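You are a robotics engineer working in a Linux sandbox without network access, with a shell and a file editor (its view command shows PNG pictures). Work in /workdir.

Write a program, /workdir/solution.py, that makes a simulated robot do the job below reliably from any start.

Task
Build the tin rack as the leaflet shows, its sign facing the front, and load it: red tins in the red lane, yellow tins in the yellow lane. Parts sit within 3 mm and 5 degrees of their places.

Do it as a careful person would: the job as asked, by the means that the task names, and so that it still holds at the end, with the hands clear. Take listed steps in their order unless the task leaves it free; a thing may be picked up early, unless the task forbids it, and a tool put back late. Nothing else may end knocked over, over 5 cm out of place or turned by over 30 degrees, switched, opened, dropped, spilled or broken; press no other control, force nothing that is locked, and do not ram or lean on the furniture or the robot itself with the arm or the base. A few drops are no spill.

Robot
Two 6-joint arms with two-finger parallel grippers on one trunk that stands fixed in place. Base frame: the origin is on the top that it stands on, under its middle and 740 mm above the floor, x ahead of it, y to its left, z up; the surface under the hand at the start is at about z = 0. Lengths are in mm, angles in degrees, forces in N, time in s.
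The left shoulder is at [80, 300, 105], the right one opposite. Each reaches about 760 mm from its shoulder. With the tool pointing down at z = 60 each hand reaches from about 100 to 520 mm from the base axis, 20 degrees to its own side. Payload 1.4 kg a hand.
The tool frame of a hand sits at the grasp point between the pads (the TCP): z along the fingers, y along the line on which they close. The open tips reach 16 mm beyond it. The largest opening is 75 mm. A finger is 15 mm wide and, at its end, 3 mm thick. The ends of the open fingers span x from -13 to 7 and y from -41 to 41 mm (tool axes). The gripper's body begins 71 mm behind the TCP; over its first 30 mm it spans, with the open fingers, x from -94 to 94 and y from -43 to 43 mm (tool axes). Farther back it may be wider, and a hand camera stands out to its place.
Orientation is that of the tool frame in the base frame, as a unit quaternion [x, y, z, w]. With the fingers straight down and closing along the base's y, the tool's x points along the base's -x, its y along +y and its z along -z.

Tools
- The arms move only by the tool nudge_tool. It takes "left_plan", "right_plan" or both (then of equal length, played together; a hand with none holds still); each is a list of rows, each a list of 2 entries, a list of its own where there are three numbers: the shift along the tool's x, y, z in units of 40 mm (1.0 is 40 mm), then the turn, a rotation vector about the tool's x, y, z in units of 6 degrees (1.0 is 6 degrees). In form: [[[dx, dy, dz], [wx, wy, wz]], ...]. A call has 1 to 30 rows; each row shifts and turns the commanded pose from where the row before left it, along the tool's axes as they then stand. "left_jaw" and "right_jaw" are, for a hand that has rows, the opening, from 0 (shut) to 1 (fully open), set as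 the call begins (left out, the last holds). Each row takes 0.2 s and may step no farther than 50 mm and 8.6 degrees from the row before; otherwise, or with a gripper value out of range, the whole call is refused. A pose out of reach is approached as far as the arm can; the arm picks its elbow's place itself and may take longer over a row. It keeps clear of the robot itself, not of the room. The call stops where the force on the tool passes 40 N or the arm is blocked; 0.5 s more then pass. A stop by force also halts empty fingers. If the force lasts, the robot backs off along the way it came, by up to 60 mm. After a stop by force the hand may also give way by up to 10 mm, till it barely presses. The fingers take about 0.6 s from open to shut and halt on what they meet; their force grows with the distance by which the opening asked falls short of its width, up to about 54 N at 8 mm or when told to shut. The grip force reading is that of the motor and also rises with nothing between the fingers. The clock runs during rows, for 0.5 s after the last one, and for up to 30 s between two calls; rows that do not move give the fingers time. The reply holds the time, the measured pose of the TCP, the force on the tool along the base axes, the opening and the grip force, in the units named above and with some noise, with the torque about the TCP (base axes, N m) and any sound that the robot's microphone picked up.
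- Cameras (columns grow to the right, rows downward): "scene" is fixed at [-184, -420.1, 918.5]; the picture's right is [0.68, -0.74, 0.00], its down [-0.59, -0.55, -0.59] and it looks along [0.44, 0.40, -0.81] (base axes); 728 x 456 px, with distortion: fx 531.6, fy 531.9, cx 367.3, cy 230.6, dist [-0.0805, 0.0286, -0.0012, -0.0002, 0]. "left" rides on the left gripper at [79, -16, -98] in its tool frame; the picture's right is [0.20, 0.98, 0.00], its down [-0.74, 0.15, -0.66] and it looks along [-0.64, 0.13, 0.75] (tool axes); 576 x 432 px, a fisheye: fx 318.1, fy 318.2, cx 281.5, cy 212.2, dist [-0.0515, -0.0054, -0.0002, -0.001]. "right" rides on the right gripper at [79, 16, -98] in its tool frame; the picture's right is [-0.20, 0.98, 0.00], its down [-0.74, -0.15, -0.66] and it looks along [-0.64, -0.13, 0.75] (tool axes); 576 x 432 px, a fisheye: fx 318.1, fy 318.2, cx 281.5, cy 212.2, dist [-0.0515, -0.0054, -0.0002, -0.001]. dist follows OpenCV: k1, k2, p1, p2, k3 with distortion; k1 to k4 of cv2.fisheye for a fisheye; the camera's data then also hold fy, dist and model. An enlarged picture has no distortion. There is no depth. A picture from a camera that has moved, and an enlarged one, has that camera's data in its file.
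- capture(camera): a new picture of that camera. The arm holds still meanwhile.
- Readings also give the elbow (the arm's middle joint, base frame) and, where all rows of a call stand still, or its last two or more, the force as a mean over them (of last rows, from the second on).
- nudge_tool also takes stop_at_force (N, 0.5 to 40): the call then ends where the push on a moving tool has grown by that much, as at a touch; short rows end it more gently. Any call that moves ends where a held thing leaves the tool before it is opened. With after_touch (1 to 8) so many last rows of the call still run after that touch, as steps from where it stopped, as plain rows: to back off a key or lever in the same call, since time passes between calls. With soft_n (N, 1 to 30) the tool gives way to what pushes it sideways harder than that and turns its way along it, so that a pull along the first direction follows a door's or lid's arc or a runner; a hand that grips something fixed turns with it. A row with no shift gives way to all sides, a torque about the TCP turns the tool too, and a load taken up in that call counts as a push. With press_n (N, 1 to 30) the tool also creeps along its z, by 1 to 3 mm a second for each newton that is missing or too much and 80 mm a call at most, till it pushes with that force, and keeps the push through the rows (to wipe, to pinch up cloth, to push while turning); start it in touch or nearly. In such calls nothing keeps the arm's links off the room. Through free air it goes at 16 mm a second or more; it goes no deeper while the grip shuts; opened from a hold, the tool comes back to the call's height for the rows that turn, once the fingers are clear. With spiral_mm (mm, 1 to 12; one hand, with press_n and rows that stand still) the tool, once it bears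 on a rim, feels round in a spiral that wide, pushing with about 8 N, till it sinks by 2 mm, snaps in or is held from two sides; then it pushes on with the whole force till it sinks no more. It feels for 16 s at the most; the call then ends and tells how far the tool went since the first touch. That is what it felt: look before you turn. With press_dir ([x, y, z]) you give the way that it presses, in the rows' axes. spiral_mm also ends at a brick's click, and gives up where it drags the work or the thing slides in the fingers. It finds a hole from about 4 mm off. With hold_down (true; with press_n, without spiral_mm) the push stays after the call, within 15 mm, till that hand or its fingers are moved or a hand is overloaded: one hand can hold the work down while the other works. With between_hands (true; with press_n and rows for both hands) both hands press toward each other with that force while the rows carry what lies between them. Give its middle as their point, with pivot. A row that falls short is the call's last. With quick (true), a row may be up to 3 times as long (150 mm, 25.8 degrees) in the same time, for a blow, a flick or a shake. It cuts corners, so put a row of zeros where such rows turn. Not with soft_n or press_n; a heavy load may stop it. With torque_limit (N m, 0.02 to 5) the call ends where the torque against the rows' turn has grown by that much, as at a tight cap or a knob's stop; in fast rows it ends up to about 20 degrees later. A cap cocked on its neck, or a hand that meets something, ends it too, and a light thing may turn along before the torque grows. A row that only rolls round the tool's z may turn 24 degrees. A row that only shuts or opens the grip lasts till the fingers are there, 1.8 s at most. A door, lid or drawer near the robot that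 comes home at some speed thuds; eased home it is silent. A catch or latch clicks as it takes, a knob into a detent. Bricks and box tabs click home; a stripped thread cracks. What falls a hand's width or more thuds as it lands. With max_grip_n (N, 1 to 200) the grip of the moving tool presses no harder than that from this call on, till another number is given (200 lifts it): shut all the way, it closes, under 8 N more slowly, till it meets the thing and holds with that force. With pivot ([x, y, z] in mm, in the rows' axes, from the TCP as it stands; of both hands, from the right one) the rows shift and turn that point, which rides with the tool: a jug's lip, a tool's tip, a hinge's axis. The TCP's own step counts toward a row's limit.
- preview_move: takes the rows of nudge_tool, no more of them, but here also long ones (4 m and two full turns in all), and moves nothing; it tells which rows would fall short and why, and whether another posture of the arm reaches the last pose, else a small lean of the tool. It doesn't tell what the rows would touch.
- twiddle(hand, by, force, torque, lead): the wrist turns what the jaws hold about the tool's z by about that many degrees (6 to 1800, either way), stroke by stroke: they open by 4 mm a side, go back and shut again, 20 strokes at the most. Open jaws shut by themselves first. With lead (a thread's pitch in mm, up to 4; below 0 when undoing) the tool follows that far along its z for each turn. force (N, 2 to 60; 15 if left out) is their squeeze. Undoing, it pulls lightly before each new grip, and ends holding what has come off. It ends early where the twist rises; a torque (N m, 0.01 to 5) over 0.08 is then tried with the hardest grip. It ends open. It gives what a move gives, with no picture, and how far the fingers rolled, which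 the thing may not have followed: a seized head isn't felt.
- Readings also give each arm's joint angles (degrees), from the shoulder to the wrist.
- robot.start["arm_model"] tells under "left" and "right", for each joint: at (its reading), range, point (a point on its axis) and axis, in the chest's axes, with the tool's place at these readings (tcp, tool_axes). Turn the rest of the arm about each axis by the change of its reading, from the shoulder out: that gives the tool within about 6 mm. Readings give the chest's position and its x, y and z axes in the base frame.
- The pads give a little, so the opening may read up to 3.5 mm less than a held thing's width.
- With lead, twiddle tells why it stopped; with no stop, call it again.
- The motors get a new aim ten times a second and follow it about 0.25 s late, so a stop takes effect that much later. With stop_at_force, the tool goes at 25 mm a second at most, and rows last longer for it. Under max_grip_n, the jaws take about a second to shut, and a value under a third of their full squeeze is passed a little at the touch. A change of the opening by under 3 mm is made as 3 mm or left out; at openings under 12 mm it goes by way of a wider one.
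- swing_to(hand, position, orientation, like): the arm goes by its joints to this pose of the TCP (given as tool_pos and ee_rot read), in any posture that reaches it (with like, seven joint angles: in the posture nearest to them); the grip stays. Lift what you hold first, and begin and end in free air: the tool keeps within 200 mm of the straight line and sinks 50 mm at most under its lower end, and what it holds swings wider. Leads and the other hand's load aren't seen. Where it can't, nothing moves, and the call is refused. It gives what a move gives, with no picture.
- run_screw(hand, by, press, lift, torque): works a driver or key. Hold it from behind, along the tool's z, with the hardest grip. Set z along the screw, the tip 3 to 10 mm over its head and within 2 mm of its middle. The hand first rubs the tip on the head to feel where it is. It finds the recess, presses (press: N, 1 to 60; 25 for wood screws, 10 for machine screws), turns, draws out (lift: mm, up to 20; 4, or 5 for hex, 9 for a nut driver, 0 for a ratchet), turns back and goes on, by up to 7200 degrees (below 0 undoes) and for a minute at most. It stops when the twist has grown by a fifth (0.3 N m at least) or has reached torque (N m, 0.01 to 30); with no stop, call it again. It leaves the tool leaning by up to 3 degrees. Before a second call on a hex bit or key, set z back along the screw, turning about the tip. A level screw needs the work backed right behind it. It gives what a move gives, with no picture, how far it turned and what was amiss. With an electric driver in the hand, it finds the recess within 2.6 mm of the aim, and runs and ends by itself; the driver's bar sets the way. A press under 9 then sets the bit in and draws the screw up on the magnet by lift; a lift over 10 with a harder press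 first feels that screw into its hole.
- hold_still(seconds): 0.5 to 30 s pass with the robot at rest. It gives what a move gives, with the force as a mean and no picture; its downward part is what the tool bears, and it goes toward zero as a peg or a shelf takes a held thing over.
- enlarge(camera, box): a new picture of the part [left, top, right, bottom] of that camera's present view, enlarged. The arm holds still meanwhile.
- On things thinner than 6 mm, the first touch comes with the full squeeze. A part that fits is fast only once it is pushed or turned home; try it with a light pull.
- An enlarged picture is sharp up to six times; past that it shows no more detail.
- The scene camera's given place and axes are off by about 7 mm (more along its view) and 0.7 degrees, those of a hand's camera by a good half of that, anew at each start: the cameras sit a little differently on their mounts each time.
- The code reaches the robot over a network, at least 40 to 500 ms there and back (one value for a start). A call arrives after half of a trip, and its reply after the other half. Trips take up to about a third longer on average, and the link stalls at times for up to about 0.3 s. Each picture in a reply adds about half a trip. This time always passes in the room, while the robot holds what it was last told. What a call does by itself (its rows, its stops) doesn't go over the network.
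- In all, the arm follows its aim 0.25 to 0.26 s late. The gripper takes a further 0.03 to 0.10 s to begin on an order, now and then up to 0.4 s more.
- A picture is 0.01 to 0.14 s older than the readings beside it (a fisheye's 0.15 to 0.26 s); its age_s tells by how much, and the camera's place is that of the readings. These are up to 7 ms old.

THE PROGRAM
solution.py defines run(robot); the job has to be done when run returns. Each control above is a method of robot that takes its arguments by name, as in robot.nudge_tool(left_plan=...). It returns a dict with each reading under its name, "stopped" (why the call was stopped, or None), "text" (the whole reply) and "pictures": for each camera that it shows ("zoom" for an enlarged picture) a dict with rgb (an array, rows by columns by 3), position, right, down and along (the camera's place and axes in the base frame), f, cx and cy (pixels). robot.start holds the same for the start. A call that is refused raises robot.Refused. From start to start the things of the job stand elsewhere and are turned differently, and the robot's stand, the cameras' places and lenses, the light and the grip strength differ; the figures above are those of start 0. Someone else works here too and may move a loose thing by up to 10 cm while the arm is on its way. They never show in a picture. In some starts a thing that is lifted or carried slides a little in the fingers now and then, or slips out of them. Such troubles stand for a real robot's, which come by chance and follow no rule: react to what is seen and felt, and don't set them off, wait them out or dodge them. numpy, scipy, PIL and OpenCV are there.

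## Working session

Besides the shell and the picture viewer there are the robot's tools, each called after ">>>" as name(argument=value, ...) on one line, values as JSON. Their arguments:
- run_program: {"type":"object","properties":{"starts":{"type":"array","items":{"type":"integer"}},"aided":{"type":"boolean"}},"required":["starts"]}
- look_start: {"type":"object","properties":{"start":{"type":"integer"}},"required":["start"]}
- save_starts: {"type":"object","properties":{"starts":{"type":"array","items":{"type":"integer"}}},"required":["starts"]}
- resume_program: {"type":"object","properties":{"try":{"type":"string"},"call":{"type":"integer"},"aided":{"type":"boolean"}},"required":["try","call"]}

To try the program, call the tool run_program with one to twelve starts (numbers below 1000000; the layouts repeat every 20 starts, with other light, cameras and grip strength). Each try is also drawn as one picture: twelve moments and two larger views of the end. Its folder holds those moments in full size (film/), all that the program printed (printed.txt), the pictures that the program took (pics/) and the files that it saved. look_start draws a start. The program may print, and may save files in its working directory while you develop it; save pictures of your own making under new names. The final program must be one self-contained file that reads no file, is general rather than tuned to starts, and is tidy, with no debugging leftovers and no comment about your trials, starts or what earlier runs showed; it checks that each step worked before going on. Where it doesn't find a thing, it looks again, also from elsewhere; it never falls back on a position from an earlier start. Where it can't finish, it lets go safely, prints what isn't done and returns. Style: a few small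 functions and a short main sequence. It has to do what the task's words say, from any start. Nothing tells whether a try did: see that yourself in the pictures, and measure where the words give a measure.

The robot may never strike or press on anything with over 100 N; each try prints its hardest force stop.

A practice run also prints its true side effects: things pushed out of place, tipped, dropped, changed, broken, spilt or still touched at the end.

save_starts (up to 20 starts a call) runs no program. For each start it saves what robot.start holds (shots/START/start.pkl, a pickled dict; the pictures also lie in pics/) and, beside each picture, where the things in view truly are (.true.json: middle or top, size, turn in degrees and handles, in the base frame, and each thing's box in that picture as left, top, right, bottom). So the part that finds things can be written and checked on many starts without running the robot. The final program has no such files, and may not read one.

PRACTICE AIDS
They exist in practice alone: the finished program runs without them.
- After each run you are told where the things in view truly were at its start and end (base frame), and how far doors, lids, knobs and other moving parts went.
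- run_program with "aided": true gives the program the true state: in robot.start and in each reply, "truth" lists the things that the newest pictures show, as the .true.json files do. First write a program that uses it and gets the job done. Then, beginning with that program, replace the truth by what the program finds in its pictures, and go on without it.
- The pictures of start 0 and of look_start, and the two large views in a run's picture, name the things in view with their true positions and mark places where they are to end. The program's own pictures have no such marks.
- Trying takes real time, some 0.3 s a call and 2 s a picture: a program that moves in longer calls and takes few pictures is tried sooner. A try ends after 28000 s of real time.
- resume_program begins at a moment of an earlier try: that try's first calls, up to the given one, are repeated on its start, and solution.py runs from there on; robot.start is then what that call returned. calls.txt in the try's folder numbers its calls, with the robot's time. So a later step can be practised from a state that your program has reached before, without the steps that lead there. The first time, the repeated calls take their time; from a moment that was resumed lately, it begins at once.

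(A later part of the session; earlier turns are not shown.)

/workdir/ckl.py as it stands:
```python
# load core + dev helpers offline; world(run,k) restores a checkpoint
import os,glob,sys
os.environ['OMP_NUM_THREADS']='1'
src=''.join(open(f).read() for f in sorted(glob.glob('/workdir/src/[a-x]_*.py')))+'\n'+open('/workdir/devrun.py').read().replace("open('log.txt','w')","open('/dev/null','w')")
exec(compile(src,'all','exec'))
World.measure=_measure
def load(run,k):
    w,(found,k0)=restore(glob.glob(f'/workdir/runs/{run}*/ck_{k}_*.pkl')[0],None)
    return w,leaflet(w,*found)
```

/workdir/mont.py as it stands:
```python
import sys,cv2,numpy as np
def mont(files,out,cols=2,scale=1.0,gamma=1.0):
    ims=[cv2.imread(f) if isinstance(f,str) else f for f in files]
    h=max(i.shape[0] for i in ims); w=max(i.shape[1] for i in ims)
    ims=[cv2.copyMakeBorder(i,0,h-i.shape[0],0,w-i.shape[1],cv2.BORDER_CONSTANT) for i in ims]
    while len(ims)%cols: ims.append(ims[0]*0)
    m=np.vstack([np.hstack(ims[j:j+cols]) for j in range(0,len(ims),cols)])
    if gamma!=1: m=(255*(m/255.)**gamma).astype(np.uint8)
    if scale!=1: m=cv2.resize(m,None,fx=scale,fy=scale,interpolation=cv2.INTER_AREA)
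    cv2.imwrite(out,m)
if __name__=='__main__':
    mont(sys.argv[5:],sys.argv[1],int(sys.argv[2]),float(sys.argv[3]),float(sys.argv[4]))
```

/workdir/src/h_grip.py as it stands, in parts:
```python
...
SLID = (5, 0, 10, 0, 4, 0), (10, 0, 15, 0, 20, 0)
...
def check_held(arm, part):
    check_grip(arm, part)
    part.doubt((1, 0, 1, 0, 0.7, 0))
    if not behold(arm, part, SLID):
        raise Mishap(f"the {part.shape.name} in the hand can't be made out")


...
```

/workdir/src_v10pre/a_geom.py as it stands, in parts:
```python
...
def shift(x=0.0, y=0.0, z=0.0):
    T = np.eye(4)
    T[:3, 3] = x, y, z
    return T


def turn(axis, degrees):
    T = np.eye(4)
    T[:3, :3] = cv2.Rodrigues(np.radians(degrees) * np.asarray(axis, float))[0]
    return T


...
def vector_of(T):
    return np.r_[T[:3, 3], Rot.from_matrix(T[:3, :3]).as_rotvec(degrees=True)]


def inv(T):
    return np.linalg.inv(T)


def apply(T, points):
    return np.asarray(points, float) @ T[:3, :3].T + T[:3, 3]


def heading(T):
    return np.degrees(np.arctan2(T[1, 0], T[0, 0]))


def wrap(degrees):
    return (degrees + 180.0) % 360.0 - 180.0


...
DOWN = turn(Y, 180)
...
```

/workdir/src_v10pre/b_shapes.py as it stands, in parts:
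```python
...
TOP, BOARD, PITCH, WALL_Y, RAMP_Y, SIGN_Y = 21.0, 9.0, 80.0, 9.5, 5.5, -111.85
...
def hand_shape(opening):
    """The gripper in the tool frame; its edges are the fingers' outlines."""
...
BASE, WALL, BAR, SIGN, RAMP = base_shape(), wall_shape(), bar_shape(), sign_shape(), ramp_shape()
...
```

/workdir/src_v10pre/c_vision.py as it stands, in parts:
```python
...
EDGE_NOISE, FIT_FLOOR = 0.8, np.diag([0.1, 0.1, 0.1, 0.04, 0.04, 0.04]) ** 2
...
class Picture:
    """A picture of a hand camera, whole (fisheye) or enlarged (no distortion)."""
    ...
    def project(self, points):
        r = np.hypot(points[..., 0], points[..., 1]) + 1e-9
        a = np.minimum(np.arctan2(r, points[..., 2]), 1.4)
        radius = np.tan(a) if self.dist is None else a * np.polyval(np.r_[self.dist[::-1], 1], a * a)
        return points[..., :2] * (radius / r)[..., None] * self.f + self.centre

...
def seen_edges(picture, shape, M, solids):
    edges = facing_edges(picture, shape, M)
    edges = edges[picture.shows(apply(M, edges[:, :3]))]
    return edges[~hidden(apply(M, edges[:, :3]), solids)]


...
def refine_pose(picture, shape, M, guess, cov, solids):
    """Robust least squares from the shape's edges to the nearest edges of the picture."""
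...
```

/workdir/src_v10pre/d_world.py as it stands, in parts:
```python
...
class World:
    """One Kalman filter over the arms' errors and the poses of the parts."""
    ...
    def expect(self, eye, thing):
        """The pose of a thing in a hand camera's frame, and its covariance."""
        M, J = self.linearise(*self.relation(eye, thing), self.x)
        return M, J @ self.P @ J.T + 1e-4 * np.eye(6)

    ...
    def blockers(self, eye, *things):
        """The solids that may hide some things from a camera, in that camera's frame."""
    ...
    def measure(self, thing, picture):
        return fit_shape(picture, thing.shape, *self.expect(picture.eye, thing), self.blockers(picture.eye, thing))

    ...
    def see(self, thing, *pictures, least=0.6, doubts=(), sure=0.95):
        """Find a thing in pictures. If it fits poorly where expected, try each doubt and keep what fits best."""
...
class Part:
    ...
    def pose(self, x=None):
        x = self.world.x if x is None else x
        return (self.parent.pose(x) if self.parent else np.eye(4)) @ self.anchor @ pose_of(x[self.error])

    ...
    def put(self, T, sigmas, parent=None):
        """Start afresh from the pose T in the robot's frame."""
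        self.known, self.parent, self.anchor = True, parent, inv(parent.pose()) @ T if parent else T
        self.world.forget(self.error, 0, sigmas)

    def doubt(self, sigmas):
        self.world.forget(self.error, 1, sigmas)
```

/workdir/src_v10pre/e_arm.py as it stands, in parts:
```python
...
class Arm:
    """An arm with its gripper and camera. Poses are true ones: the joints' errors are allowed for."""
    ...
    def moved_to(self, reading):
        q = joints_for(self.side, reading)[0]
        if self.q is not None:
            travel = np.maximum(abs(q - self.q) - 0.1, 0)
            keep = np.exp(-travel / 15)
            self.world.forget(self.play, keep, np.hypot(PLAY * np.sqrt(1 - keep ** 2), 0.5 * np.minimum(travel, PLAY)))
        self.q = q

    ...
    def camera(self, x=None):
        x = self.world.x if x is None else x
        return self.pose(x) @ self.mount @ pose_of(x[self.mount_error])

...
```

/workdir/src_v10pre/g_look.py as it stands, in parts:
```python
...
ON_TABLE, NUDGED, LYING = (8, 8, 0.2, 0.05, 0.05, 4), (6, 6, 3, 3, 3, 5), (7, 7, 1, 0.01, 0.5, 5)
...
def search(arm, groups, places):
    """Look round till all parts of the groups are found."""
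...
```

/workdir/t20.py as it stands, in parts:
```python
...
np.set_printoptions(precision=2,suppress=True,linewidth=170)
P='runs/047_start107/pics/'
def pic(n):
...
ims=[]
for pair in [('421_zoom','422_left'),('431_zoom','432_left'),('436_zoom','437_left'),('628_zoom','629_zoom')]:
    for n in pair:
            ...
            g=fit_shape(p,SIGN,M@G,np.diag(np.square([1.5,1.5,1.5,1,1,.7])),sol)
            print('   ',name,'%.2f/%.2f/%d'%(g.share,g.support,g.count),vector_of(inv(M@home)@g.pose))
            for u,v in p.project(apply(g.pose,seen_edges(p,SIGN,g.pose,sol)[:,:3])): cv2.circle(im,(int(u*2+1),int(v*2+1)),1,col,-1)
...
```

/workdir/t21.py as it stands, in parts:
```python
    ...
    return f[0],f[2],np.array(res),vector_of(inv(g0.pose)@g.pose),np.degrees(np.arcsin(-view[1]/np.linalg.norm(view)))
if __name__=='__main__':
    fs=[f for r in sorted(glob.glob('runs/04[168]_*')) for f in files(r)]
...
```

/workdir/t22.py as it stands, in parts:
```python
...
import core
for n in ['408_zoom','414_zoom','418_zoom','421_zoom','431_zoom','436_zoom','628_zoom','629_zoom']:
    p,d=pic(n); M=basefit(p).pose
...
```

```bash
cd /workdir; cat > t24.py <<'E'
exec(open('ckl.py').read())
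import json
np.set_printoptions(precision=2,suppress=True,linewidth=170)
P='runs/047_start107/pics/'
w,steps=load('048_start107',7); sign=steps[7].part; L,R=w.arms
def log(*a): print('     ',*a)
def pic(n,arm):
    d=json.load(open(P+n+'.json')); d['rgb']=cv2.imread(P+n+'.png')[...,::-1]
    p=Picture(d,arm); arm.moved_to(p.pose@inv(arm.mount)); return p
w.base.put(shift(286,19,0)@turn(Z,-78),ON_TABLE)
L.opening=2.2; L.shape=hand_shape(2); R.shape=hand_shape(75)
sign.known=False
a,b=pic('408_zoom',R),pic('409_left',L)
print(w.see(w.base,a,b,doubts=[ON_TABLE]),vector_of(w.base.pose()))
best=[]
for x in (-36,-26,-16,16,26,36):
  for tilt in (-20,-10,0,10,20):
    for side in (0,180):
        tool=shift(x,0,15+16*np.cos(np.radians(tilt))+7*abs(np.sin(np.radians(tilt))))@turn(Z,side)@DOWN@turn(Y,tilt)
        T=L.pose()@inv(tool)
        if abs(T[2,2])>0.995 and abs(wrap(heading(T)+78))<20: print(x,tilt,side,vector_of(inv(w.base.pose())@T)); best.append((abs((inv(w.base.pose())@T)[0,3]),tool))
tool=min(best,key=first)[1]
sign.put(L.pose()@inv(tool),(2,.6,2,.7,1.5,.7),L)
_match=World.match
def match(self,thing,picture,least,sure):
    g=self.expect(picture.eye,thing)[0]; f=self.measure(thing,picture); r=_match(self,thing,picture,least,sure)
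    print('      ',picture.eye.side,thing.shape.name,'%.2f/%.2f/%d'%(f.share,f.support,f.count),vector_of(inv(g)@f.pose),r[0]); return r
World.match=match
if len(sys.argv)>1: SIGN.painted=np.inf
for pair in [('408_zoom','409_left'),('414_zoom','415_left'),('418_zoom','419_left'),('421_zoom','422_left'),('431_zoom','432_left')]:
    a,b=pic(pair[0],R),pic(pair[1],L)
    sign.doubt((1,0,1,0,.7,0))
    w.see(w.base,a,doubts=((3,3,0,0,0,2),)); w.see(w.base,b,least=.75)
    print(pair,w.see(sign,a,b,doubts=SLID),'in hand',vector_of(tool@inv(L.pose())@sign.pose()),'in base',vector_of(inv(w.base.pose()@shift(0,SIGN_Y,TOP))@sign.pose()))
E
python3 t24.py
```

```text
True [285.91  20.5    0.04  -0.01   0.01 -77.61]
-36 -10 0 [  19.57 -111.53   45.74   -0.09    5.04   -0.04]
-36 0 0 [  25.07 -111.52   52.98   -0.09   -4.96   -0.03]
-26 -10 0 [   9.61 -111.52   46.61   -0.09    5.04   -0.04]
-26 0 0 [  15.1  -111.51   52.11   -0.09   -4.96   -0.03]
-16 -10 0 [  -0.35 -111.51   47.49   -0.09    5.04   -0.04]
-16 0 0 [   5.14 -111.51   51.25   -0.09   -4.96   -0.03]
16 -10 0 [ -32.23 -111.48   50.3    -0.09    5.04   -0.04]
16 0 0 [ -26.74 -111.49   48.48   -0.09   -4.96   -0.03]
26 -10 0 [ -42.19 -111.48   51.18   -0.09    5.04   -0.04]
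26 0 0 [ -36.7  -111.49   47.61   -0.09   -4.96   -0.03]
36 -10 0 [ -52.15 -111.47   52.06   -0.09    5.04   -0.04]
36 0 0 [ -46.66 -111.48   46.75   -0.09   -4.96   -0.03]
       right base 0.98/0.90/192 [-0.02 -0.01 -0.06 -0.04  0.02  0.02] True
       left base 0.92/0.80/156 [ 0.03 -0.05  0.02 -0.02 -0.   -0.01] True
       right sign 0.90/0.80/61 [-1.14  0.2   0.83  0.82 -1.16 -0.45] True
       left sign 0.55/0.27/69 [ 1.75 -0.46 -0.61  0.05 -1.36  0.59] False
       right sign 0.95/0.86/61 [-0.83  0.28  1.86  0.58 -4.04 -0.38] True
       left sign 0.58/0.21/66 [ 0.32 -0.36 -2.13 -0.09 -1.62  0.29] False
      doubt (5, 0, 10, 0, 4, 0) right 0.69 against 0.71 True
       left sign 0.95/0.51/61 [ 4.54 -0.36  3.43 -0.58 -7.96  0.34] True
       right sign 0.84/0.59/69 [ 1.15  1.47 -9.26 -0.82  2.11  0.45] True
      doubt (5, 0, 10, 0, 4, 0) left 0.78 against 0.71 True
('408_zoom', '409_left') True in hand [ 6.86  0.84 -5.3  -1.37 -5.92  0.64] in base [ 6.06  1.27 20.47 -1.41 -0.9   0.72]
       right base 0.90/0.68/171 [-0.02 -0.03 -0.02 -0.01  0.    0.  ] True
       left base 0.88/0.73/106 [ 0.22 -0.43  0.44 -0.03 -0.06 -0.06] True
       right sign 0.64/0.24/69 [-0.11  0.52 -1.64  0.05  0.13  0.15] False
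       left sign 0.97/0.51/62 [ 0.03 -0.06  0.24 -0.07 -0.    0.01] True
       right sign 0.46/0.20/48 [-4.18  0.31 -8.29  0.02 -0.16  0.02] False
       left sign 0.98/0.78/60 [ 0.47 -0.09  1.4  -0.06 -1.3  -0.01] True
       right sign 0.43/0.21/70 [ 0.05  0.45 -2.53 -0.04  0.97  0.1 ] False
      doubt (5, 0, 10, 0, 4, 0) left 0.64 against 0.71 True
       right sign 0.63/0.40/62 [ -0.26   0.15  -4.6   -0.02 -13.91  -0.17] False
       left sign 0.98/0.78/59 [ 0.5  -0.1   1.67 -0.06 -1.47 -0.01] True
       right sign 0.41/0.21/70 [ 0.06  0.45 -2.71 -0.05  1.03  0.09] False
      doubt (10, 0, 15, 0, 20, 0) left 0.63 against 0.71 True
('414_zoom', '415_left') True in hand [ 6.85  0.79 -4.99 -1.42 -5.94  0.65] in base [ 2.48 -0.31  4.45 -0.33  1.89 -0.34]
       right base 0.88/0.68/192 [-0.03 -0.04  0.03 -0.01  0.01  0.01] True
       left base 0.95/0.93/111 [ 0.3  -0.04  1.56 -0.   -0.2   0.01] True
       right sign 0.29/0.08/68 [-0.2  -0.22  1.71  0.07 -0.73 -0.09] False
       left sign 0.95/0.51/62 [ 0.03 -0.05  0.01 -0.04 -0.02 -0.  ] True
       right sign 0.62/0.15/66 [-4.13 -0.01  2.98 -0.08 -6.26 -0.12] False
       left sign 0.97/0.74/61 [ 0.33 -0.06  0.57 -0.04 -0.91 -0.02] True
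       right sign 0.47/0.15/68 [ 0.25 -0.25  2.25  0.04 -1.25 -0.11] False
      doubt (5, 0, 10, 0, 4, 0) left 0.63 against 0.56 True
       right sign 0.95/0.75/38 [ -9.23   1.05 -35.28  -0.02   3.61   0.08] True
       left sign 0.71/0.33/48 [ 0.37  0.   -5.44  0.09 -2.83 -0.01] True
      doubt (10, 0, 15, 0, 20, 0) right 0.73 against 0.63 True
       left sign 0.97/0.74/61 [ 0.37 -0.06  0.68 -0.04 -1.   -0.03] True
       right sign 0.47/0.15/68 [ 0.21 -0.24  2.12  0.04 -1.15 -0.1 ] False
      doubt (10, 0, 15, 0, 20, 0) left 0.63 against 0.73 True
('418_zoom', '419_left') True in hand [  1.73   0.73 -46.17  -1.33  -4.97   0.66] in base [ -3.12   0.52 -27.97  -0.16  -3.26  -0.19]
       right base 0.93/0.78/160 [ 0.01  0.01  0.01 -0.    0.01 -0.  ] True
       left base 0.82/0.71/160 [-0.39  0.01  0.53 -0.03 -0.02  0.03] True
       right sign 0.83/0.58/42 [-0.3   0.07 -1.14 -0.01  0.58  0.02] True
       left sign 0.70/0.17/50 [-0.16 -0.   -0.17  0.    0.13 -0.01] False
       right sign 0.98/0.87/43 [ 1.72  0.05 -3.99  0.04  5.39  0.09] True
       left sign 0.77/0.52/47 [ 1.2  -0.    0.59 -0.02 -0.51  0.02] True
      doubt (5, 0, 10, 0, 4, 0) right 0.8 against 0.68 True
('421_zoom', '422_left') True in hand [  4.83   0.75 -49.58  -1.34  -0.07   0.72] in base [  2.76   0.66 -27.46   0.34  -0.95  -0.13]
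       right base 0.89/0.60/184 [-0.03  0.01  0.02 -0.    0.01 -0.  ] True
       left base 0.80/0.65/178 [-0.36  0.22  0.5   0.03 -0.04  0.07] True
       right sign 0.12/0.05/50 [-0.28 -0.01  0.32  0.   -0.07  0.01] False
       left sign 0.54/0.09/54 [ 0.22  0.    0.26 -0.01 -0.33  0.01] False
       right sign 0.89/0.64/46 [ -6.51   0.57 -18.13   0.     1.04   0.  ] True
       left sign 0.61/0.12/69 [-2.6   0.01 -3.77  0.06  0.13  0.  ] False
      doubt (5, 0, 10, 0, 4, 0) right 0.63 against 0.24 False
       left sign 0.98/0.83/54 [ 11.44   0.36 -21.31  -0.01  -2.34  -0.  ] True
       right sign 0.93/0.36/44 [-0.8   0.01 -0.35  0.01  0.91  0.06] True
      doubt (5, 0, 10, 0, 4, 0) left 0.84 against 0.63 True
('431_zoom', '432_left') True in hand [ 15.26   0.76 -71.02  -1.35  -1.48   0.81] in base [ -3.43  -0.15 -34.05  -0.06   2.08  -0.34]
```

```bash
cd /workdir; sed -i 's/best.append((abs((inv(w.base.pose())@T)\[0,3\]),tool))/best.append((abs((inv(w.base.pose())@T)[0,3]-5),tool))/; s/print(x,tilt,side,vector_of(inv(w.base.pose())@T)); //' t24.py; python3 t24.py | grep -v " base [01]"; echo; python3 t24.py gate | grep -v " base [01]"
```

```text
True [285.91  20.5    0.04  -0.01   0.01 -77.61]
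       right sign 0.97/0.58/63 [-0.41  2.05 -1.25 -1.19  0.09  0.63] True
       left sign 0.63/0.37/60 [ 2.92 -0.42 -2.19  0.26 -2.49  0.45] True
       right sign 0.95/0.91/64 [ 0.47  0.27 -1.97  0.43 -0.91  0.03] True
       left sign 0.70/0.21/60 [ 0.88  0.03  1.36 -0.05  0.41  0.03] False
      doubt (5, 0, 10, 0, 4, 0) right 0.74 against 0.74 True
       left sign 0.97/0.56/60 [-0.14 -0.53  0.68 -0.47  0.82  0.21] True
       right sign 0.89/0.65/70 [  1.56   1.76 -10.6   -0.95   1.84   0.48] True
      doubt (5, 0, 10, 0, 4, 0) left 0.82 against 0.74 True
('408_zoom', '409_left') True in hand [ 1.19  0.93 -9.77 -1.35  2.66  0.61] in base [ 7.22  1.4  20.46 -1.44 -2.33  0.57]
       right sign 0.33/0.11/70 [ 0.26  0.29 -1.14  0.03 -0.11  0.03] False
       left sign 0.98/0.78/60 [-0.09 -0.07  0.04 -0.07  0.02  0.02] True
       right sign 0.58/0.12/67 [-5.44  0.33 -7.3   0.04  1.19  0.09] False
       left sign 0.98/0.78/60 [-0.02 -0.08  0.17 -0.07 -0.11  0.02] True
       right sign 0.47/0.18/70 [ 0.02  0.48 -2.2  -0.01  0.8   0.11] False
      doubt (5, 0, 10, 0, 4, 0) left 0.65 against 0.63 True
       right sign 0.64/0.40/64 [ -2.73   0.14  -3.08   0.01 -10.4   -0.13] False
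       left sign 0.98/0.78/60 [-0.05 -0.08  0.1  -0.06 -0.06  0.02] True
       right sign 0.61/0.24/70 [-0.07  0.55 -2.97 -0.03  1.24  0.15] False
      doubt (10, 0, 15, 0, 20, 0) left 0.7 against 0.65 True
('414_zoom', '415_left') True in hand [ 1.12  0.87 -9.47 -1.41  2.57  0.63] in base [ 3.52 -0.25  4.4  -0.39  0.39 -0.5 ]
       right sign 0.48/0.15/69 [ 0.11 -0.29  2.59  0.05 -1.34 -0.12] False
       left sign 0.98/0.78/60 [-0.03 -0.05 -0.07 -0.05  0.11  0.01] True
       right sign 0.62/0.16/66 [-4.98 -0.01  3.51 -0.06 -4.76 -0.07] False
       left sign 0.97/0.74/60 [-0.11 -0.05 -0.36 -0.05  0.33  0.01] True
       right sign 0.47/0.14/70 [ 0.14 -0.31  2.34  0.07 -1.14 -0.13] False
      doubt (5, 0, 10, 0, 4, 0) left 0.63 against 0.69 True
       right sign 0.95/0.77/39 [ -1.43   0.98 -35.85   0.     8.2    0.11] True
       left sign 0.81/0.65/43 [ 2.1   0.02 -6.35  0.11 -4.34  0.04] True
      doubt (10, 0, 15, 0, 20, 0) right 0.82 against 0.69 True
('418_zoom', '419_left') True in hand [ -1.25   0.8  -51.65  -1.29   6.63   0.72] in base [  7.98   0.43 -29.02  -0.16  -1.65  -0.28]
       right sign 0.72/0.29/47 [-0.19  0.07 -0.56 -0.01  0.07  0.03] False
       left sign 0.81/0.65/43 [ 0.39  0.01 -0.23 -0.01 -0.32  0.  ] True
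       right sign 0.93/0.69/45 [-3.88  0.11 -2.9   0.03  4.04  0.11] True
       left sign 0.84/0.69/45 [ 1.25  0.    0.02 -0.01 -0.85  0.02] True
      doubt (5, 0, 10, 0, 4, 0) right 0.82 against 0.72 True
('421_zoom', '422_left') True in hand [ -4.14   0.81 -54.19  -1.28   9.8    0.81] in base [  8.39   0.64 -27.72   0.34  -1.06  -0.2 ]
       right sign 0.11/0.01/53 [-0.03 -0.01  0.04  0.    0.1   0.01] False
       left sign 0.60/0.37/52 [ 0.34  0.01  0.26 -0.01 -0.29  0.01] False
       right sign 0.86/0.35/44 [  1.88   0.48 -19.63   0.01   1.05   0.02] True
       left sign 1.00/1.00/55 [ 3.85 -0.02 -2.23  0.01 -2.8   0.03] True
      doubt (5, 0, 10, 0, 4, 0) right 0.85 against 0.3 False
('431_zoom', '432_left') True in hand [ -2.43   0.83 -76.25  -1.26   8.07   0.89] in base [ -2.73  -0.13 -34.36  -0.06   1.63  -0.4 ]

True [285.91  20.5    0.04  -0.01   0.01 -77.61]
       right sign 0.95/0.41/63 [ 0.41  0.37 -0.64  0.38  0.25 -0.05] True
       left sign 0.68/0.21/60 [ 0.75 -0.12  0.12 -0.04 -0.39  0.14] False
       right sign 0.95/0.91/64 [ 0.47  0.27 -1.97  0.43 -0.92  0.03] True
       left sign 0.68/0.21/60 [ 0.89  0.02  1.36 -0.05  0.42  0.03] False
      doubt (5, 0, 10, 0, 4, 0) right 0.73 against 0.7 True
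       left sign 0.97/0.56/60 [-0.13 -0.52  0.6  -0.48  0.83  0.2 ] True
       right sign 0.63/0.33/63 [ 0.18  0.18 -0.88 -0.01  0.09  0.03] True
      doubt (5, 0, 10, 0, 4, 0) left 0.68 against 0.73 True
       right sign 0.95/0.91/64 [ 0.35  0.25 -2.21  0.43 -0.98  0.04] True
       left sign 0.70/0.22/60 [ 0.95  0.04  1.53 -0.06  0.47  0.01] False
      doubt (10, 0, 15, 0, 20, 0) right 0.74 against 0.73 True
       left sign 0.97/0.56/60 [-0.19 -0.5   0.5  -0.49  0.93  0.23] True
       right sign 0.60/0.26/63 [ 0.18  0.15 -0.78 -0.    0.05  0.  ] False
      doubt (10, 0, 15, 0, 20, 0) left 0.66 against 0.74 True
('408_zoom', '409_left') True in hand [ 0.48  0.24 -2.    0.41 -0.95  0.04] in base [ 5.79  0.63 28.2   0.36 -5.93  0.04]
       right sign 0.80/0.57/64 [ 2.63  0.19  2.51 -0.05  0.46 -0.03] True
       left sign 0.70/0.22/60 [-1.54 -0.17 -1.26 -0.01  0.16 -0.01] False
       right sign 0.78/0.17/65 [ 2.41  0.07  1.79 -0.03  0.32  0.01] False
       left sign 0.72/0.27/60 [ 0.3  -0.21  3.16 -0.07  0.65  0.1 ] False
       right sign 0.80/0.57/65 [ 2.4   0.05  1.52 -0.01  0.14  0.03] True
       left sign 0.72/0.27/60 [-1.6  -0.09 -0.29 -0.09  0.65 -0.06] False
      doubt (10, 0, 15, 0, 20, 0) right 0.65 against 0.68 True
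       left sign 0.83/0.51/60 [ 0.03 -0.32  3.7  -0.08  0.76  0.12] True
       right sign 0.76/0.40/63 [ 0.51  0.17 -2.09 -0.09  0.15 -0.11] True
      doubt (10, 0, 15, 0, 20, 0) left 0.68 against 0.68 True
('414_zoom', '415_left') True in hand [ 0.98  0.09 -0.19  0.23 -0.05  0.05] in base [ 2.99 -1.2  13.63  1.25 -2.22 -1.1 ]
       right sign 0.84/0.44/64 [ 0.21 -0.04  0.19  0.06 -0.3  -0.07] True
       left sign 0.70/0.22/60 [-0.08 -0.04  0.06 -0.04  0.09  0.02] False
       right sign 0.86/0.70/65 [ 1.28 -0.    0.07  0.02 -1.41 -0.02] True
       left sign 0.68/0.21/60 [-0.9  -0.02  0.37 -0.01  0.82 -0.02] False
      doubt (5, 0, 10, 0, 4, 0) right 0.67 against 0.67 True
       left sign 0.72/0.26/60 [-0.1  -0.08  0.15 -0.08  0.08  0.03] False
       right sign 0.86/0.70/66 [ 1.64  0.01  0.06  0.02 -1.61 -0.01] True
       left sign 0.68/0.21/60 [-1.26 -0.02  0.39 -0.01  1.   -0.03] False
      doubt (10, 0, 15, 0, 20, 0) right 0.67 against 0.67 True
       left sign 0.72/0.26/60 [-0.07 -0.08  0.21 -0.08  0.03  0.03] False
('418_zoom', '419_left') True in hand [ 1.21  0.09 -0.02  0.27 -0.36  0.01] in base [ 2.95 -1.22 22.36  1.44 -8.64 -0.97]
       right sign 0.85/0.48/65 [ 0.88 -0.05  0.48  0.03 -0.35 -0.05] True
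       left sign 0.70/0.22/60 [-0.51 -0.04 -0.1  -0.02  0.22  0.  ] False
       right sign 0.84/0.72/67 [ 3.13  0.01 -0.09  0.03 -2.27 -0.01] True
       left sign 0.68/0.20/60 [-2.44 -0.01  0.41 -0.01  1.62 -0.07] False
      doubt (5, 0, 10, 0, 4, 0) right 0.66 against 0.68 True
       left sign 0.70/0.22/60 [ 0.04 -0.05  0.05 -0.04  0.16  0.02] False
       right sign 0.87/0.77/67 [ 3.41  0.01 -0.06  0.03 -2.09  0.  ] True
       left sign 0.68/0.20/60 [-2.81 -0.02  0.37 -0.01  1.51 -0.07] False
      doubt (10, 0, 15, 0, 20, 0) right 0.68 against 0.68 True
       left sign 0.70/0.22/60 [ 0.03 -0.05  0.04 -0.04  0.18  0.02] False
('421_zoom', '422_left') True in hand [ 1.83  0.11  0.23  0.3  -0.71 -0.  ] in base [  3.91  -1.66  26.75   1.94 -11.58  -1.07]
       right sign 0.70/0.35/64 [ 0.59 -0.08  0.72 -0.02  0.21 -0.02] True
       left sign 0.72/0.26/60 [-0.93 -0.06 -0.55 -0.02  0.1  -0.  ] False
       right sign 0.71/0.30/65 [ 1.29 -0.    1.68 -0.02  0.54 -0.01] False
       left sign 0.72/0.27/60 [-0.53 -0.04 -0.39 -0.03  0.51  0.01] False
       right sign 0.73/0.60/59 [ 0.35  0.01 10.03 -0.06  8.62 -0.02] True
       left sign 0.78/0.44/60 [-0.31 -0.32 -9.8  -0.12 -6.97  0.1 ] True
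      doubt (10, 0, 15, 0, 20, 0) right 0.68 against 0.63 True
       left sign 0.72/0.27/60 [-0.55 -0.04 -0.44 -0.03  0.57  0.01] False
('431_zoom', '432_left') True in hand [ 0.18 -0.15  0.55  0.12  1.02  0.09] in base [-8.89 -2.84 42.29  1.33 -5.42 -1.24]
```

```bash
cd /workdir; cat > t25.py <<'E'
s=open('t24.py').read()
exec(s.split("_match=World.match")[0])
from mont import mont
SIGN.painted=np.inf
ims=[]
for pair in [('408_zoom','409_left'),('421_zoom','422_left')]:
    a,b=pic(pair[0],R),pic(pair[1],L)
    w.see(w.base,a,doubts=((3,3,0,0,0,2),)); w.see(w.base,b,least=.75)
    res=[]
    for dx in range(-15,16,3):
      for dz in range(-18,7,3):
        for ry in (-8,-4,0,4,8):
            T=L.pose()@inv(tool)@shift(dx,0,dz)@turn(Y,ry)
            cov=np.diag(np.square([1,.7,1,.7,1,.7])); fs=[]
            for p in (a,b):
                g=inv(p.eye.camera())@T; fs.append(refine_pose(p,SIGN,g,g,cov,w.blockers(p.eye,sign)))
            res.append((sum(2*f.share+f.support for f in fs)/6,dx,dz,ry,fs))
    res.sort(key=first,reverse=True)
    for r in res[:6]: print('%.2f'%r[0],r[1:4],['%.2f/%.2f/%d'%(f.share,f.support,f.count) for f in r[4]])
    for k,p in enumerate((a,b)):
        im=cv2.resize(cv2.imread(P+pair[k]+'.png'),None,fx=3,fy=3,interpolation=cv2.INTER_CUBIC); im=(255*(im/255.)**.7).astype(np.uint8)
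        for M,col in ((res[0][4][k].pose,(0,255,0)),(inv(p.eye.camera())@L.pose()@inv(tool),(0,0,255))):
            e=seen_edges(p,SIGN,M,w.blockers(p.eye,sign)); uv=p.project(apply(M,e[:,:3]))
            for u,v in uv: cv2.circle(im,(int(u*3+1.5),int(v*3+1.5)),1,col,-1)
        u,v=(uv.mean(0)*3).astype(int); im=cv2.copyMakeBorder(im,300,300,300,300,0); ims.append(im[v:v+600,u+130:u+470])
mont(ims,'v/a.png',4)
E
python3 t25.py
```

```text
True [285.91  20.5    0.04  -0.01   0.01 -77.61]
0.86 (0, -9, 0) ['0.91/0.59/68', '0.98/0.78/59']
0.83 (3, -3, 0) ['0.92/0.59/66', '0.98/0.59/58']
0.82 (-3, 0, 4) ['0.94/0.82/62', '0.89/0.45/64']
0.82 (0, -6, 0) ['0.92/0.59/66', '0.97/0.52/59']
0.81 (0, 6, 0) ['0.90/0.58/60', '0.97/0.56/59']
0.81 (0, 0, 4) ['0.94/0.59/63', '0.95/0.51/62']
0.87 (0, -3, 0) ['0.86/0.48/65', '1.00/1.00/60']
0.86 (0, 3, 0) ['0.92/0.44/63', '0.98/0.93/60']
0.83 (0, 0, 0) ['0.80/0.47/64', '0.98/0.93/60']
0.81 (3, -3, 0) ['0.82/0.20/67', '1.00/1.00/58']
0.79 (6, 3, -4) ['0.92/0.78/66', '0.89/0.31/54']
0.78 (3, 0, 0) ['0.79/0.20/66', '0.98/0.93/60']
```

View /workdir/v/a.png

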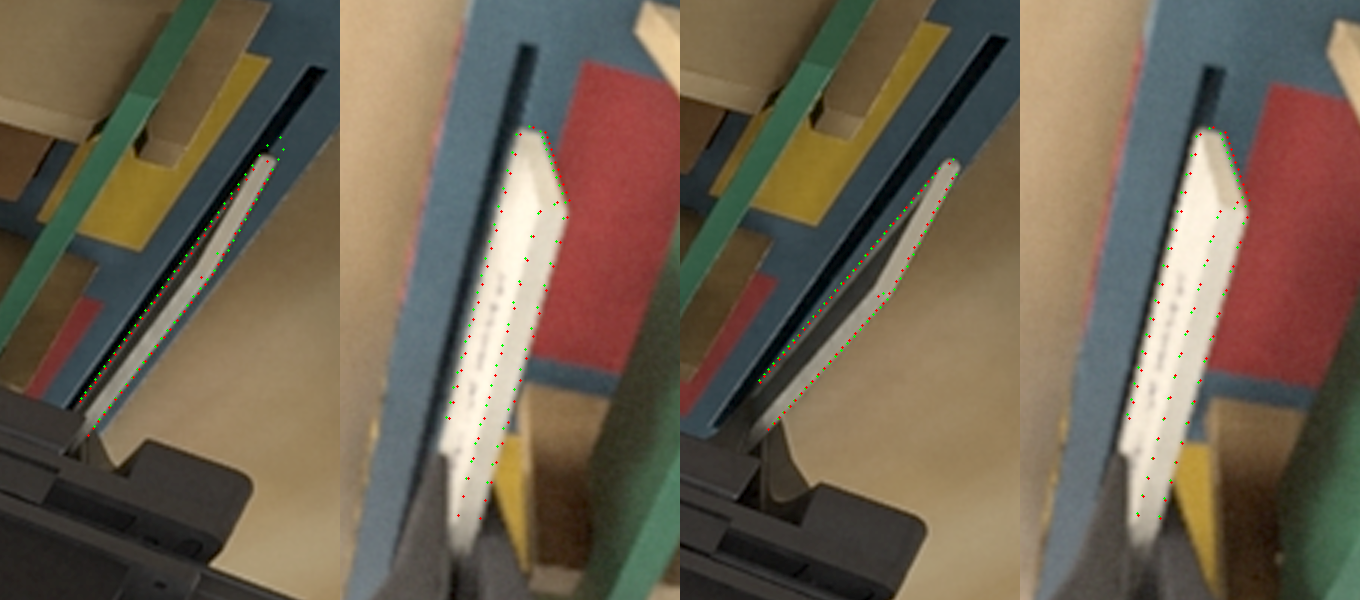

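```bash
cd /workdir; cat > signset.py <<'E'
# collect (watcher, own) picture pairs of the first sign grip of each dev run
import re,glob,pickle,numpy as np
out={}
for run in sorted(glob.glob('runs/039_*')+glob.glob('runs/041_*')+glob.glob('runs/046_*')+glob.glob('runs/048_*')):
    if not glob.glob(run+'/ck_7_*'): continue
    t=open(run+'/log.txt').read().split('== checkpoint 7 ')[1].split('== checkpoint')[0]
    m=re.search(r'grip sign \S+ \[(.*?)\] \[(.*?)\].*(left|right)',t)
    if not m or 'rise' not in t or m[3]!='left': print('skip',run); continue
    t=t.split('rise')[1]; rel="'left_jaw': 0.2" in t; t=t.split("'left_jaw': 0.2")[0]
    pics=[]; tags=[]
    for l in t.split('\n'):
        k=re.match(r'  o(\d+) (\w) base',l)
        if k:
            d=pickle.load(open(f'{run}/m{k[1]}_0.pkl','rb'))['pic']; pics.append((k[2],d)); tags.append('')
        if l.startswith('seen'): tags[-1]=l
    assert all(s=='rl'[i%2] for i,(s,d) in enumerate(pics)),run
    out[run[5:]]=dict(pos=np.array(m[1].split(),float),axis=np.array(m[2].split(),float),pairs=[(pics[i][1],pics[i+1][1]) for i in range(0,len(pics)-1,2)],seated=rel and '039_start69' not in run)
    print(run,len(pics)//2,m[1],m[2],tags[-1])
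import json,cv2
P='runs/047_start107/pics/'
def pic(n):
    d=json.load(open(P+n+'.json')); d['rgb']=cv2.imread(P+n+'.png')[...,::-1].copy(); return d
out['047_start107']=dict(pos=np.array([-16,0,31.]),axis=np.array([0,0,-1.]),seated=False,pairs=[(pic(a),pic(b)) for a,b in [('408_zoom','409_left'),('414_zoom','415_left'),('418_zoom','419_left'),('421_zoom','422_left'),('431_zoom','432_left')]])
pickle.dump(out,open('v/signset.pkl','wb'))
E
python3 signset.py
```

```text
runs/039_start61 4 -16.   0.  31.  0.  0. -1. seen [ 0.2   0.25 -0.3   0.22 -0.01  0.24] -0.3
runs/039_start62 4 -16.   0.  31.  0.  0. -1. seen [ 0.16  0.15 -0.7  -0.02  0.19 -0.15] -0.5
runs/039_start63 3 -16.   0.  31.  0.  0. -1. seen [-0.03 -0.08  1.92  0.48 -0.31 -0.01] 2.3
runs/039_start64 3 -16.   0.  31.  0.  0. -1. seen [ 0.05 -0.01 -1.86  0.06  0.35  0.24] -1.4Traceback (most recent call last):
  File "/workdir/signset.py", line 16, in <module>
    assert all(s=='rl'[i%2] for i,(s,d) in enumerate(pics)),run
           ~~~^^^^^^^^^^^^^^^^^^^^^^^^^^^^^^^^^^^^^^^^^^^^^
AssertionError: runs/039_start65
```

```bash
cd /workdir; sed -i "s/    assert all(s=='rl'\[i%2\] for i,(s,d) in enumerate(pics)),run/    if 'MISHAP' in t or not all(s=='rl'[i%2] for i,(s,d) in enumerate(pics)): print('odd',run); continue/; s/print(run,len(pics)\/\/2,m\[1\],m\[2\],tags\[-1\])/print(run[5:],len(pics)\/\/2,m[1].split(),m[2].split()[0],tags[-1])/" signset.py; python3 signset.py; grep -h "^home? True \[ *-\?[0-9]\." runs/04[16]*/log.txt | wc -l
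```

```text
039_start61 4 ['-16.', '0.', '31.'] 0. seen [ 0.2   0.25 -0.3   0.22 -0.01  0.24] -0.3
039_start62 4 ['-16.', '0.', '31.'] 0. seen [ 0.16  0.15 -0.7  -0.02  0.19 -0.15] -0.5
039_start63 3 ['-16.', '0.', '31.'] 0. seen [-0.03 -0.08  1.92  0.48 -0.31 -0.01] 2.3
039_start64 3 ['-16.', '0.', '31.'] 0. seen [ 0.05 -0.01 -1.86  0.06  0.35  0.24] -1.4
odd runs/039_start65
039_start66 3 ['-16.', '0.', '31.'] 0. seen [-0.12 -0.11 -1.   -0.11  0.52  0.16] -0.4
039_start67 3 ['-16.', '0.', '31.'] 0. seen [ 0.44  0.07 -1.52 -0.28  0.19 -0.24] -1.3
odd runs/039_start68
039_start69 3 ['-16.', '0.', '31.'] 0. seen [ 38.17   0.1  -16.83   0.15   0.31   0.09] -16.4
odd runs/039_start70
039_start72 3 ['-16.', '0.', '31.'] 0. seen [-0.95 -0.36 -1.57 -0.05  0.18 -0.01] -1.4
039_start91 3 ['-16.', '0.', '31.'] 0. seen [ 0.26 -0.22 -1.27  0.01  0.05  0.01] -1.2
041_start73 5 ['-16.', '0.', '31.'] 0. seen [-0.37 -0.28 -1.04  0.2  -0.07 -0.12] -0.9
041_start74 4 ['-16.', '0.', '31.'] 0. seen [ 0.17  0.25 -1.81 -0.08  0.01 -0.34] -1.8
041_start75 3 ['-16.', '0.', '31.'] 0. seen [-0.12  0.05 -1.27 -0.04 -0.25 -0.31] -1.0
041_start76 4 ['-16.', '0.', '31.'] 0. seen [ 0.05  0.35 -1.26  0.46  0.38 -0.13] -0.8
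041_start77 3 ['-16.', '0.', '31.'] 0. seen [ 0.3  -0.16 -1.62  0.42  0.17  0.12] -1.4
041_start78 3 ['-16.', '0.', '31.'] 0. seen [ 0.34  0.03 -1.66  0.34  0.27 -0.18] -1.3
041_start79 4 ['-16.', '0.', '31.'] 0. seen [-0.09  0.18 -1.29  0.41  0.47  0.03] -0.7
041_start80 4 ['-16.', '0.', '31.'] 0. seen [ 0.26 -0.29 -1.2  -0.18  0.66 -0.06] -0.4
041_start87 3 ['-16.', '0.', '31.'] 0. seen [-0.69 -0.27 -1.54 -0.11  0.21 -0.12] -1.3
041_start88 3 ['-16.', '0.', '31.'] 0. seen [ 0.39  0.46 -1.19 -0.35  0.29 -0.09] -0.8
041_start89 3 ['-16.', '0.', '31.'] 0. seen [ 1.26  0.51  0.58  0.29 -0.13 -0.19] 0.7
odd runs/041_start90
odd runs/046_start100
odd runs/046_start110
046_start114 8 ['-16.', '0.', '31.'] 0. seen [-0.44 -0.19 -1.06 -0.13 -0.46 -0.38] -0.5
046_start117 3 ['-16.', '0.', '31.'] 0. seen [-0.75  0.09 -1.51  0.34 -0.2   0.08] -1.3
046_start92 3 ['-16.', '0.', '31.'] 0. seen [ 0.59  0.28 -1.3   0.17  0.27 -0.24] -1.0
odd runs/046_start93
046_start94 3 ['-16.', '0.', '31.'] 0. seen [ 1.48 -0.15 -0.86  0.39  0.06 -0.18] -0.8
046_start95 4 ['-16.', '0.', '31.'] 0. seen [-0.67  0.01 -1.4  -0.14  0.34 -0.24] -1.0
046_start96 3 ['-16.', '0.', '31.'] 0. seen [ 0.19  0.29 -2.11  0.6   0.3   0.09] -1.7
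046_start97 4 ['-16.', '0.', '31.'] 0. seen [ 0.19  0.17 -1.33 -0.21 -0.23  0.14] -1.0
046_start98 3 ['-16.', '0.', '31.'] 0. seen [-0.76 -0.04 -1.79  0.05  0.32 -0.28] -1.4
046_start99 3 ['-16.', '0.', '31.'] 0. seen [-0.79  0.23 -1.91  0.21  0.32 -0.06] -1.5
048_start107 3 ['-16.', '0.', '31.'] 0. seen [-0.77  0.13 -0.84 -0.29 -0.26 -0.26] -0.5
odd runs/048_start111
614
```

```bash
cd /workdir; python3 - <<'E'
s=open('signset.py').read()
s=s.replace("        if k:\n","        if k and not (pics and pics[-1][0]==k[2]):\n").replace("t=t.split('rise')[1];","t=t.split('rise')[1].split('MISHAP')[0];").replace("print(run[5:],","0 and print(run[5:],")
open('signset.py','w').write(s)
E
python3 signset.py; cat > signtest.py <<'E'
# replay of the held-sign checks; argv[1] = python snippet with variant, argv[2] = prior errors
import sys
exec(open('/workdir/ckl.py').read())
from multiprocessing import Pool
np.set_printoptions(precision=1,suppress=True,linewidth=170)
SET=pickle.load(open('/workdir/v/signset.pkl','rb'))
exec(sys.argv[1])
ERR=eval(sys.argv[2]) if len(sys.argv)>2 else [(0,0,0)]
def check_grip(*a): pass
def job(a):
    run,err=a; d=SET[run]
    w,steps=load('048_start107' if run=='047_start107' else run,7); sign=steps[7].part; L,R=w.arms
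    L.opening=2.2; L.shape=hand_shape(2); R.shape=hand_shape(75); L.note=None
    queue={}
    def snap(self,points=None):
        p=Picture(queue[self.side],self); self.moved_to(p.pose@inv(self.mount)); return p
    Arm.snap=snap
    def both(pair):
        queue.update(right=pair[0],left=pair[1]); return R.snap(),L.snap()
    a,b=both(d['pairs'][0])
    if run=='047_start107':
        w.base.put(shift(286,19,0)@turn(Z,-78),ON_TABLE); sign.known=False; w.see(w.base,a,b,doubts=[ON_TABLE])
    tools=[shift(*d['pos'])@turn(Z,s)@DOWN for s in (0,180)]
    tool=min(tools,key=lambda t:abs(wrap(heading(L.pose()@inv(t))-heading(w.base.pose()))))
    E=shift(z=31)@shift(err[0],0,err[1])@turn(Y,err[2])@shift(z=-31)
    sign.put(L.pose()@inv(tool)@E,(2,.6,2,.7,1.5,.7),L); hist=[]; lost=0
    for pair in d['pairs']:
        both(pair)
        try: check_held(L,sign)
        except Mishap: lost+=1
        hist.append(vector_of(tool@inv(L.pose())@sign.pose())[[0,2,4]])
    return run,err,np.array(hist),vector_of(inv(w.base.pose()@shift(0,SIGN_Y,TOP-9.5))@sign.pose()),lost,d['seated']
if __name__=='__main__':
    with Pool(2) as pool: Rs=pool.map(job,[(r,e) for e in ERR for r in SET])
    for e in ERR:
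        rs=[r for r in Rs if r[1]==e]; H=np.vstack([r[2] for r in rs]); S=np.array([r[3] for r in rs if r[5]])
        bad=lambda r: abs(r[2][:,0]).max()>4.5 or abs(r[2][:,1]).max()>4.5 or r[4] or (r[5] and abs(r[3][[0,2]]).max()>3)
        print('prior error',e,'runs',len(rs),'bad',sum(map(bool,map(bad,rs))),'in hand median abs',np.median(abs(H),0).round(2).tolist(),'seated mean',S.mean(0).round(2).tolist(),'rms',S.std(0).round(2).tolist())
        for r in rs:
            if bad(r) and not os.environ.get('Q'): print('   ',r[0],' '.join(str(h) for h in r[2][:5]),'lost',r[4],'seat',r[3] if r[5] else '')
E
time python3 signtest.py "pass"
```

```text
prior error (0, 0, 0) runs 39 bad 4 in hand median abs [0.61, 0.94, 0.24] seated mean [-0.09, -0.13, 0.72, 0.16, 0.11, -0.07] rms [0.75, 0.61, 2.14, 0.31, 0.42, 0.2]
    039_start70 [0.4 0.8 0.1] [0.3 0.6 0.2] [0.3 0.6 0.2] lost 1 seat [-0.1 -0.2  0.3  0.  -0.   0.2]
    041_start89 [ 0.   5.3 -0.1] [ 0.1  6.8 -0.5] [ 0.2  6.8 -0.6] lost 0 seat [-0.1 -0.6 12.3  1.4 -1.3 -0.3]
    041_start90 [-0.4 -3.4 -0.7] [-0.6 -3.7 -0.5] [-1.4 -4.7  1.3] [-1.4 -5.   1.5] [-1.2 -3.9  0.8] lost 0 seat [-2.6 -3.5  5.2 -0.   0.2 -0.5]
    047_start107 [ 1.2 -9.8  2.7] [ 1.1 -9.5  2.6] [ -1.3 -51.7   6.6] [ -4.1 -54.2   9.8] [ -2.4 -76.3   8.1] lost 0 seat 
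real	1m8.363s
user	1m59.075s
sys	0m1.082s
```

```bash
cd /workdir; cat > var.py <<'E'
def gate():
    global likeness
    SIGN.painted=np.inf; old=likeness
    likeness=lambda rgb,c: old(rgb,c)*(rgb.max(-1)>10)
def dense(n=4):
    e=SIGN.edges; cross=e[abs(e[:,4])>0.9]; rest=e[abs(e[:,4])<=0.9]
    SIGN.edges=np.vstack([rest]+[cross+np.r_[0,y,np.zeros(10)] for y in np.linspace(-0.6,0.6,n)])
def floor(y=0.3,r=0.4):
    learn=World.learn
    def f(self,eye,thing,fit):
        global FIT_FLOOR
        old=FIT_FLOOR
        if thing.shape is SIGN: FIT_FLOOR=np.diag([0.1,y,0.1,r,0.04,r/3])**2
        learn(self,eye,thing,fit); FIT_FLOOR=old
    World.learn=f
def loosen(y=0.3,r=0.4):
    measure=World.measure; expect=World.expect
    def e(self,eye,thing):
        M,c=expect(self,eye,thing)
        if thing.shape is SIGN: c=c+np.diag([0,y,0,r,0,r/3])**2
        return M,c
    World.expect=e
E
for v in "gate()" "gate();dense()" "gate();floor();loosen()" "gate();dense();floor();loosen()"; do echo "== $v"; python3 signtest.py "exec(open('var.py').read());$v"; done
```

```text
== gate()
prior error (0, 0, 0) runs 39 bad 4 in hand median abs [0.61, 0.83, 0.22] seated mean [-0.05, -0.14, 0.46, 0.13, 0.14, -0.1] rms [0.86, 0.89, 2.07, 0.23, 0.4, 0.3]
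    039_start63 [-2.  -1.5  2.8] [-2.4 -1.1  3.2] [-2.4 -1.1  3.2] lost 0 seat [ 0.1 -0.   3.2  0.5 -0.1 -0. ]
    039_start70 [0.4 0.8 0. ] [0.3 0.6 0.2] [0.3 0.6 0.2] lost 1 seat [-0.1 -0.2  0.3  0.  -0.   0.2]
    041_start73 [ 0.7  1.2 -0.2] [ 0.7  1.4 -0.2] [ 0.6 -2.1  1.1] [0.4 0.2 0.6] [ 0.2 -2.6  1.8] lost 0 seat [-0.5 -0.1 -3.6  0.1  1.7 -0.1]
    041_start90 [-1.6  1.6 -0. ] [-1.6  1.3  0.1] [-1.6  1.4 -0. ] [-1.6  1.2  0. ] [-1.5  1.4 -0.1] lost 0 seat [-3.3 -5.3 11.   0.3 -0.2 -1.5]
== gate();dense()
prior error (0, 0, 0) runs 39 bad 3 in hand median abs [0.61, 0.79, 0.18] seated mean [0.02, -0.05, 0.38, 0.15, 0.15, -0.11] rms [0.85, 1.04, 1.91, 0.23, 0.47, 0.3]
    039_start70 [0.4 0.9 0. ] [0.3 0.8 0.3] [0.3 0.8 0.3] lost 1 seat [-0.3 -0.2  0.3  0.   0.   0.2]
    041_start73 [ 0.7  1.3 -0.2] [ 0.7  1.5 -0.2] [ 0.8 -2.   0.8] [ 0.5 -1.   0.8] [ 0.4 -2.7  1.4] lost 0 seat [-0.3 -0.  -3.7  0.2  1.2 -0.1]
    041_start90 [-1.4  1.5 -0.2] [-1.4  1.2 -0.1] [-1.4  0.7  0. ] [-1.3  0.7 -0. ] [-1.3  1.  -0.2] lost 0 seat [-3.2 -5.2 10.1  0.3  0.1 -1.5]
== gate();floor();loosen()
prior error (0, 0, 0) runs 39 bad 4 in hand median abs [0.59, 0.85, 0.21] seated mean [-0.02, -0.15, 0.46, 0.14, 0.11, -0.12] rms [0.85, 0.89, 2.07, 0.25, 0.31, 0.29]
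    039_start70 [0.4 0.7 0. ] [0.3 0.6 0.2] [0.3 0.6 0.2] lost 1 seat [-0.1 -0.3  0.2  0.1 -0.1  0.1]
    041_start73 [ 0.7  1.1 -0.2] [ 1.3 -2.2 -0. ] [ 1.2 -2.4  0.1] [ 1.4 -2.7 -0.1] [ 1.4 -3.2  0.3] lost 0 seat [ 0.6 -0.1 -4.1 -0.   0.2 -0.2]
    041_start90 [-1.6  1.5 -0. ] [-1.6  1.2  0.1] [-1.6  1.4 -0. ] [-1.5  1.1  0. ] [-1.5  1.3 -0. ] lost 0 seat [-3.3 -5.3 11.   0.2 -0.2 -1.5]
    046_start114 [-0.5  0.8 -0.2] [-0.5  0.8 -0.2] [-0.4  0.9 -0.2] [-0.5  1.  -0.2] [-0.4  0.9 -0.2] lost 1 seat [-0.6 -0.2  1.8 -0.  -0.8 -0.4]
== gate();dense();floor();loosen()
prior error (0, 0, 0) runs 39 bad 4 in hand median abs [0.61, 0.82, 0.2] seated mean [-0.02, -0.11, 0.39, 0.14, 0.11, -0.12] rms [0.74, 0.93, 1.9, 0.25, 0.38, 0.28]
    039_start70 [0.4 0.9 0. ] [0.3 0.8 0.3] [0.3 0.8 0.3] lost 1 seat [-0.4 -0.3  0.3  0.1  0.   0.2]
    041_start73 [ 0.7  1.2 -0.2] [ 0.7  1.4 -0.1] [ 1.1 -1.9  0.4] [ 0.9 -1.4  0.4] [ 1.  -3.1  0.8] lost 0 seat [ 0.3 -0.1 -3.9  0.1  0.7 -0.2]
    041_start90 [-1.4  1.4 -0.2] [-1.4  1.1 -0.2] [-1.3  0.6 -0. ] [-1.3  0.6 -0.1] [-1.3  0.9 -0.2] lost 0 seat [-3.1 -5.2  9.9  0.2 -0.  -1.5]
    046_start114 [-0.4  0.8 -0.2] [-0.4  0.8 -0.2] [-0.4  0.9 -0.2] [-0.5  1.  -0.1] [-0.4  0.9 -0.1] lost 1 seat [-0.4 -0.3  1.9 -0.  -1.2 -0.5]
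```

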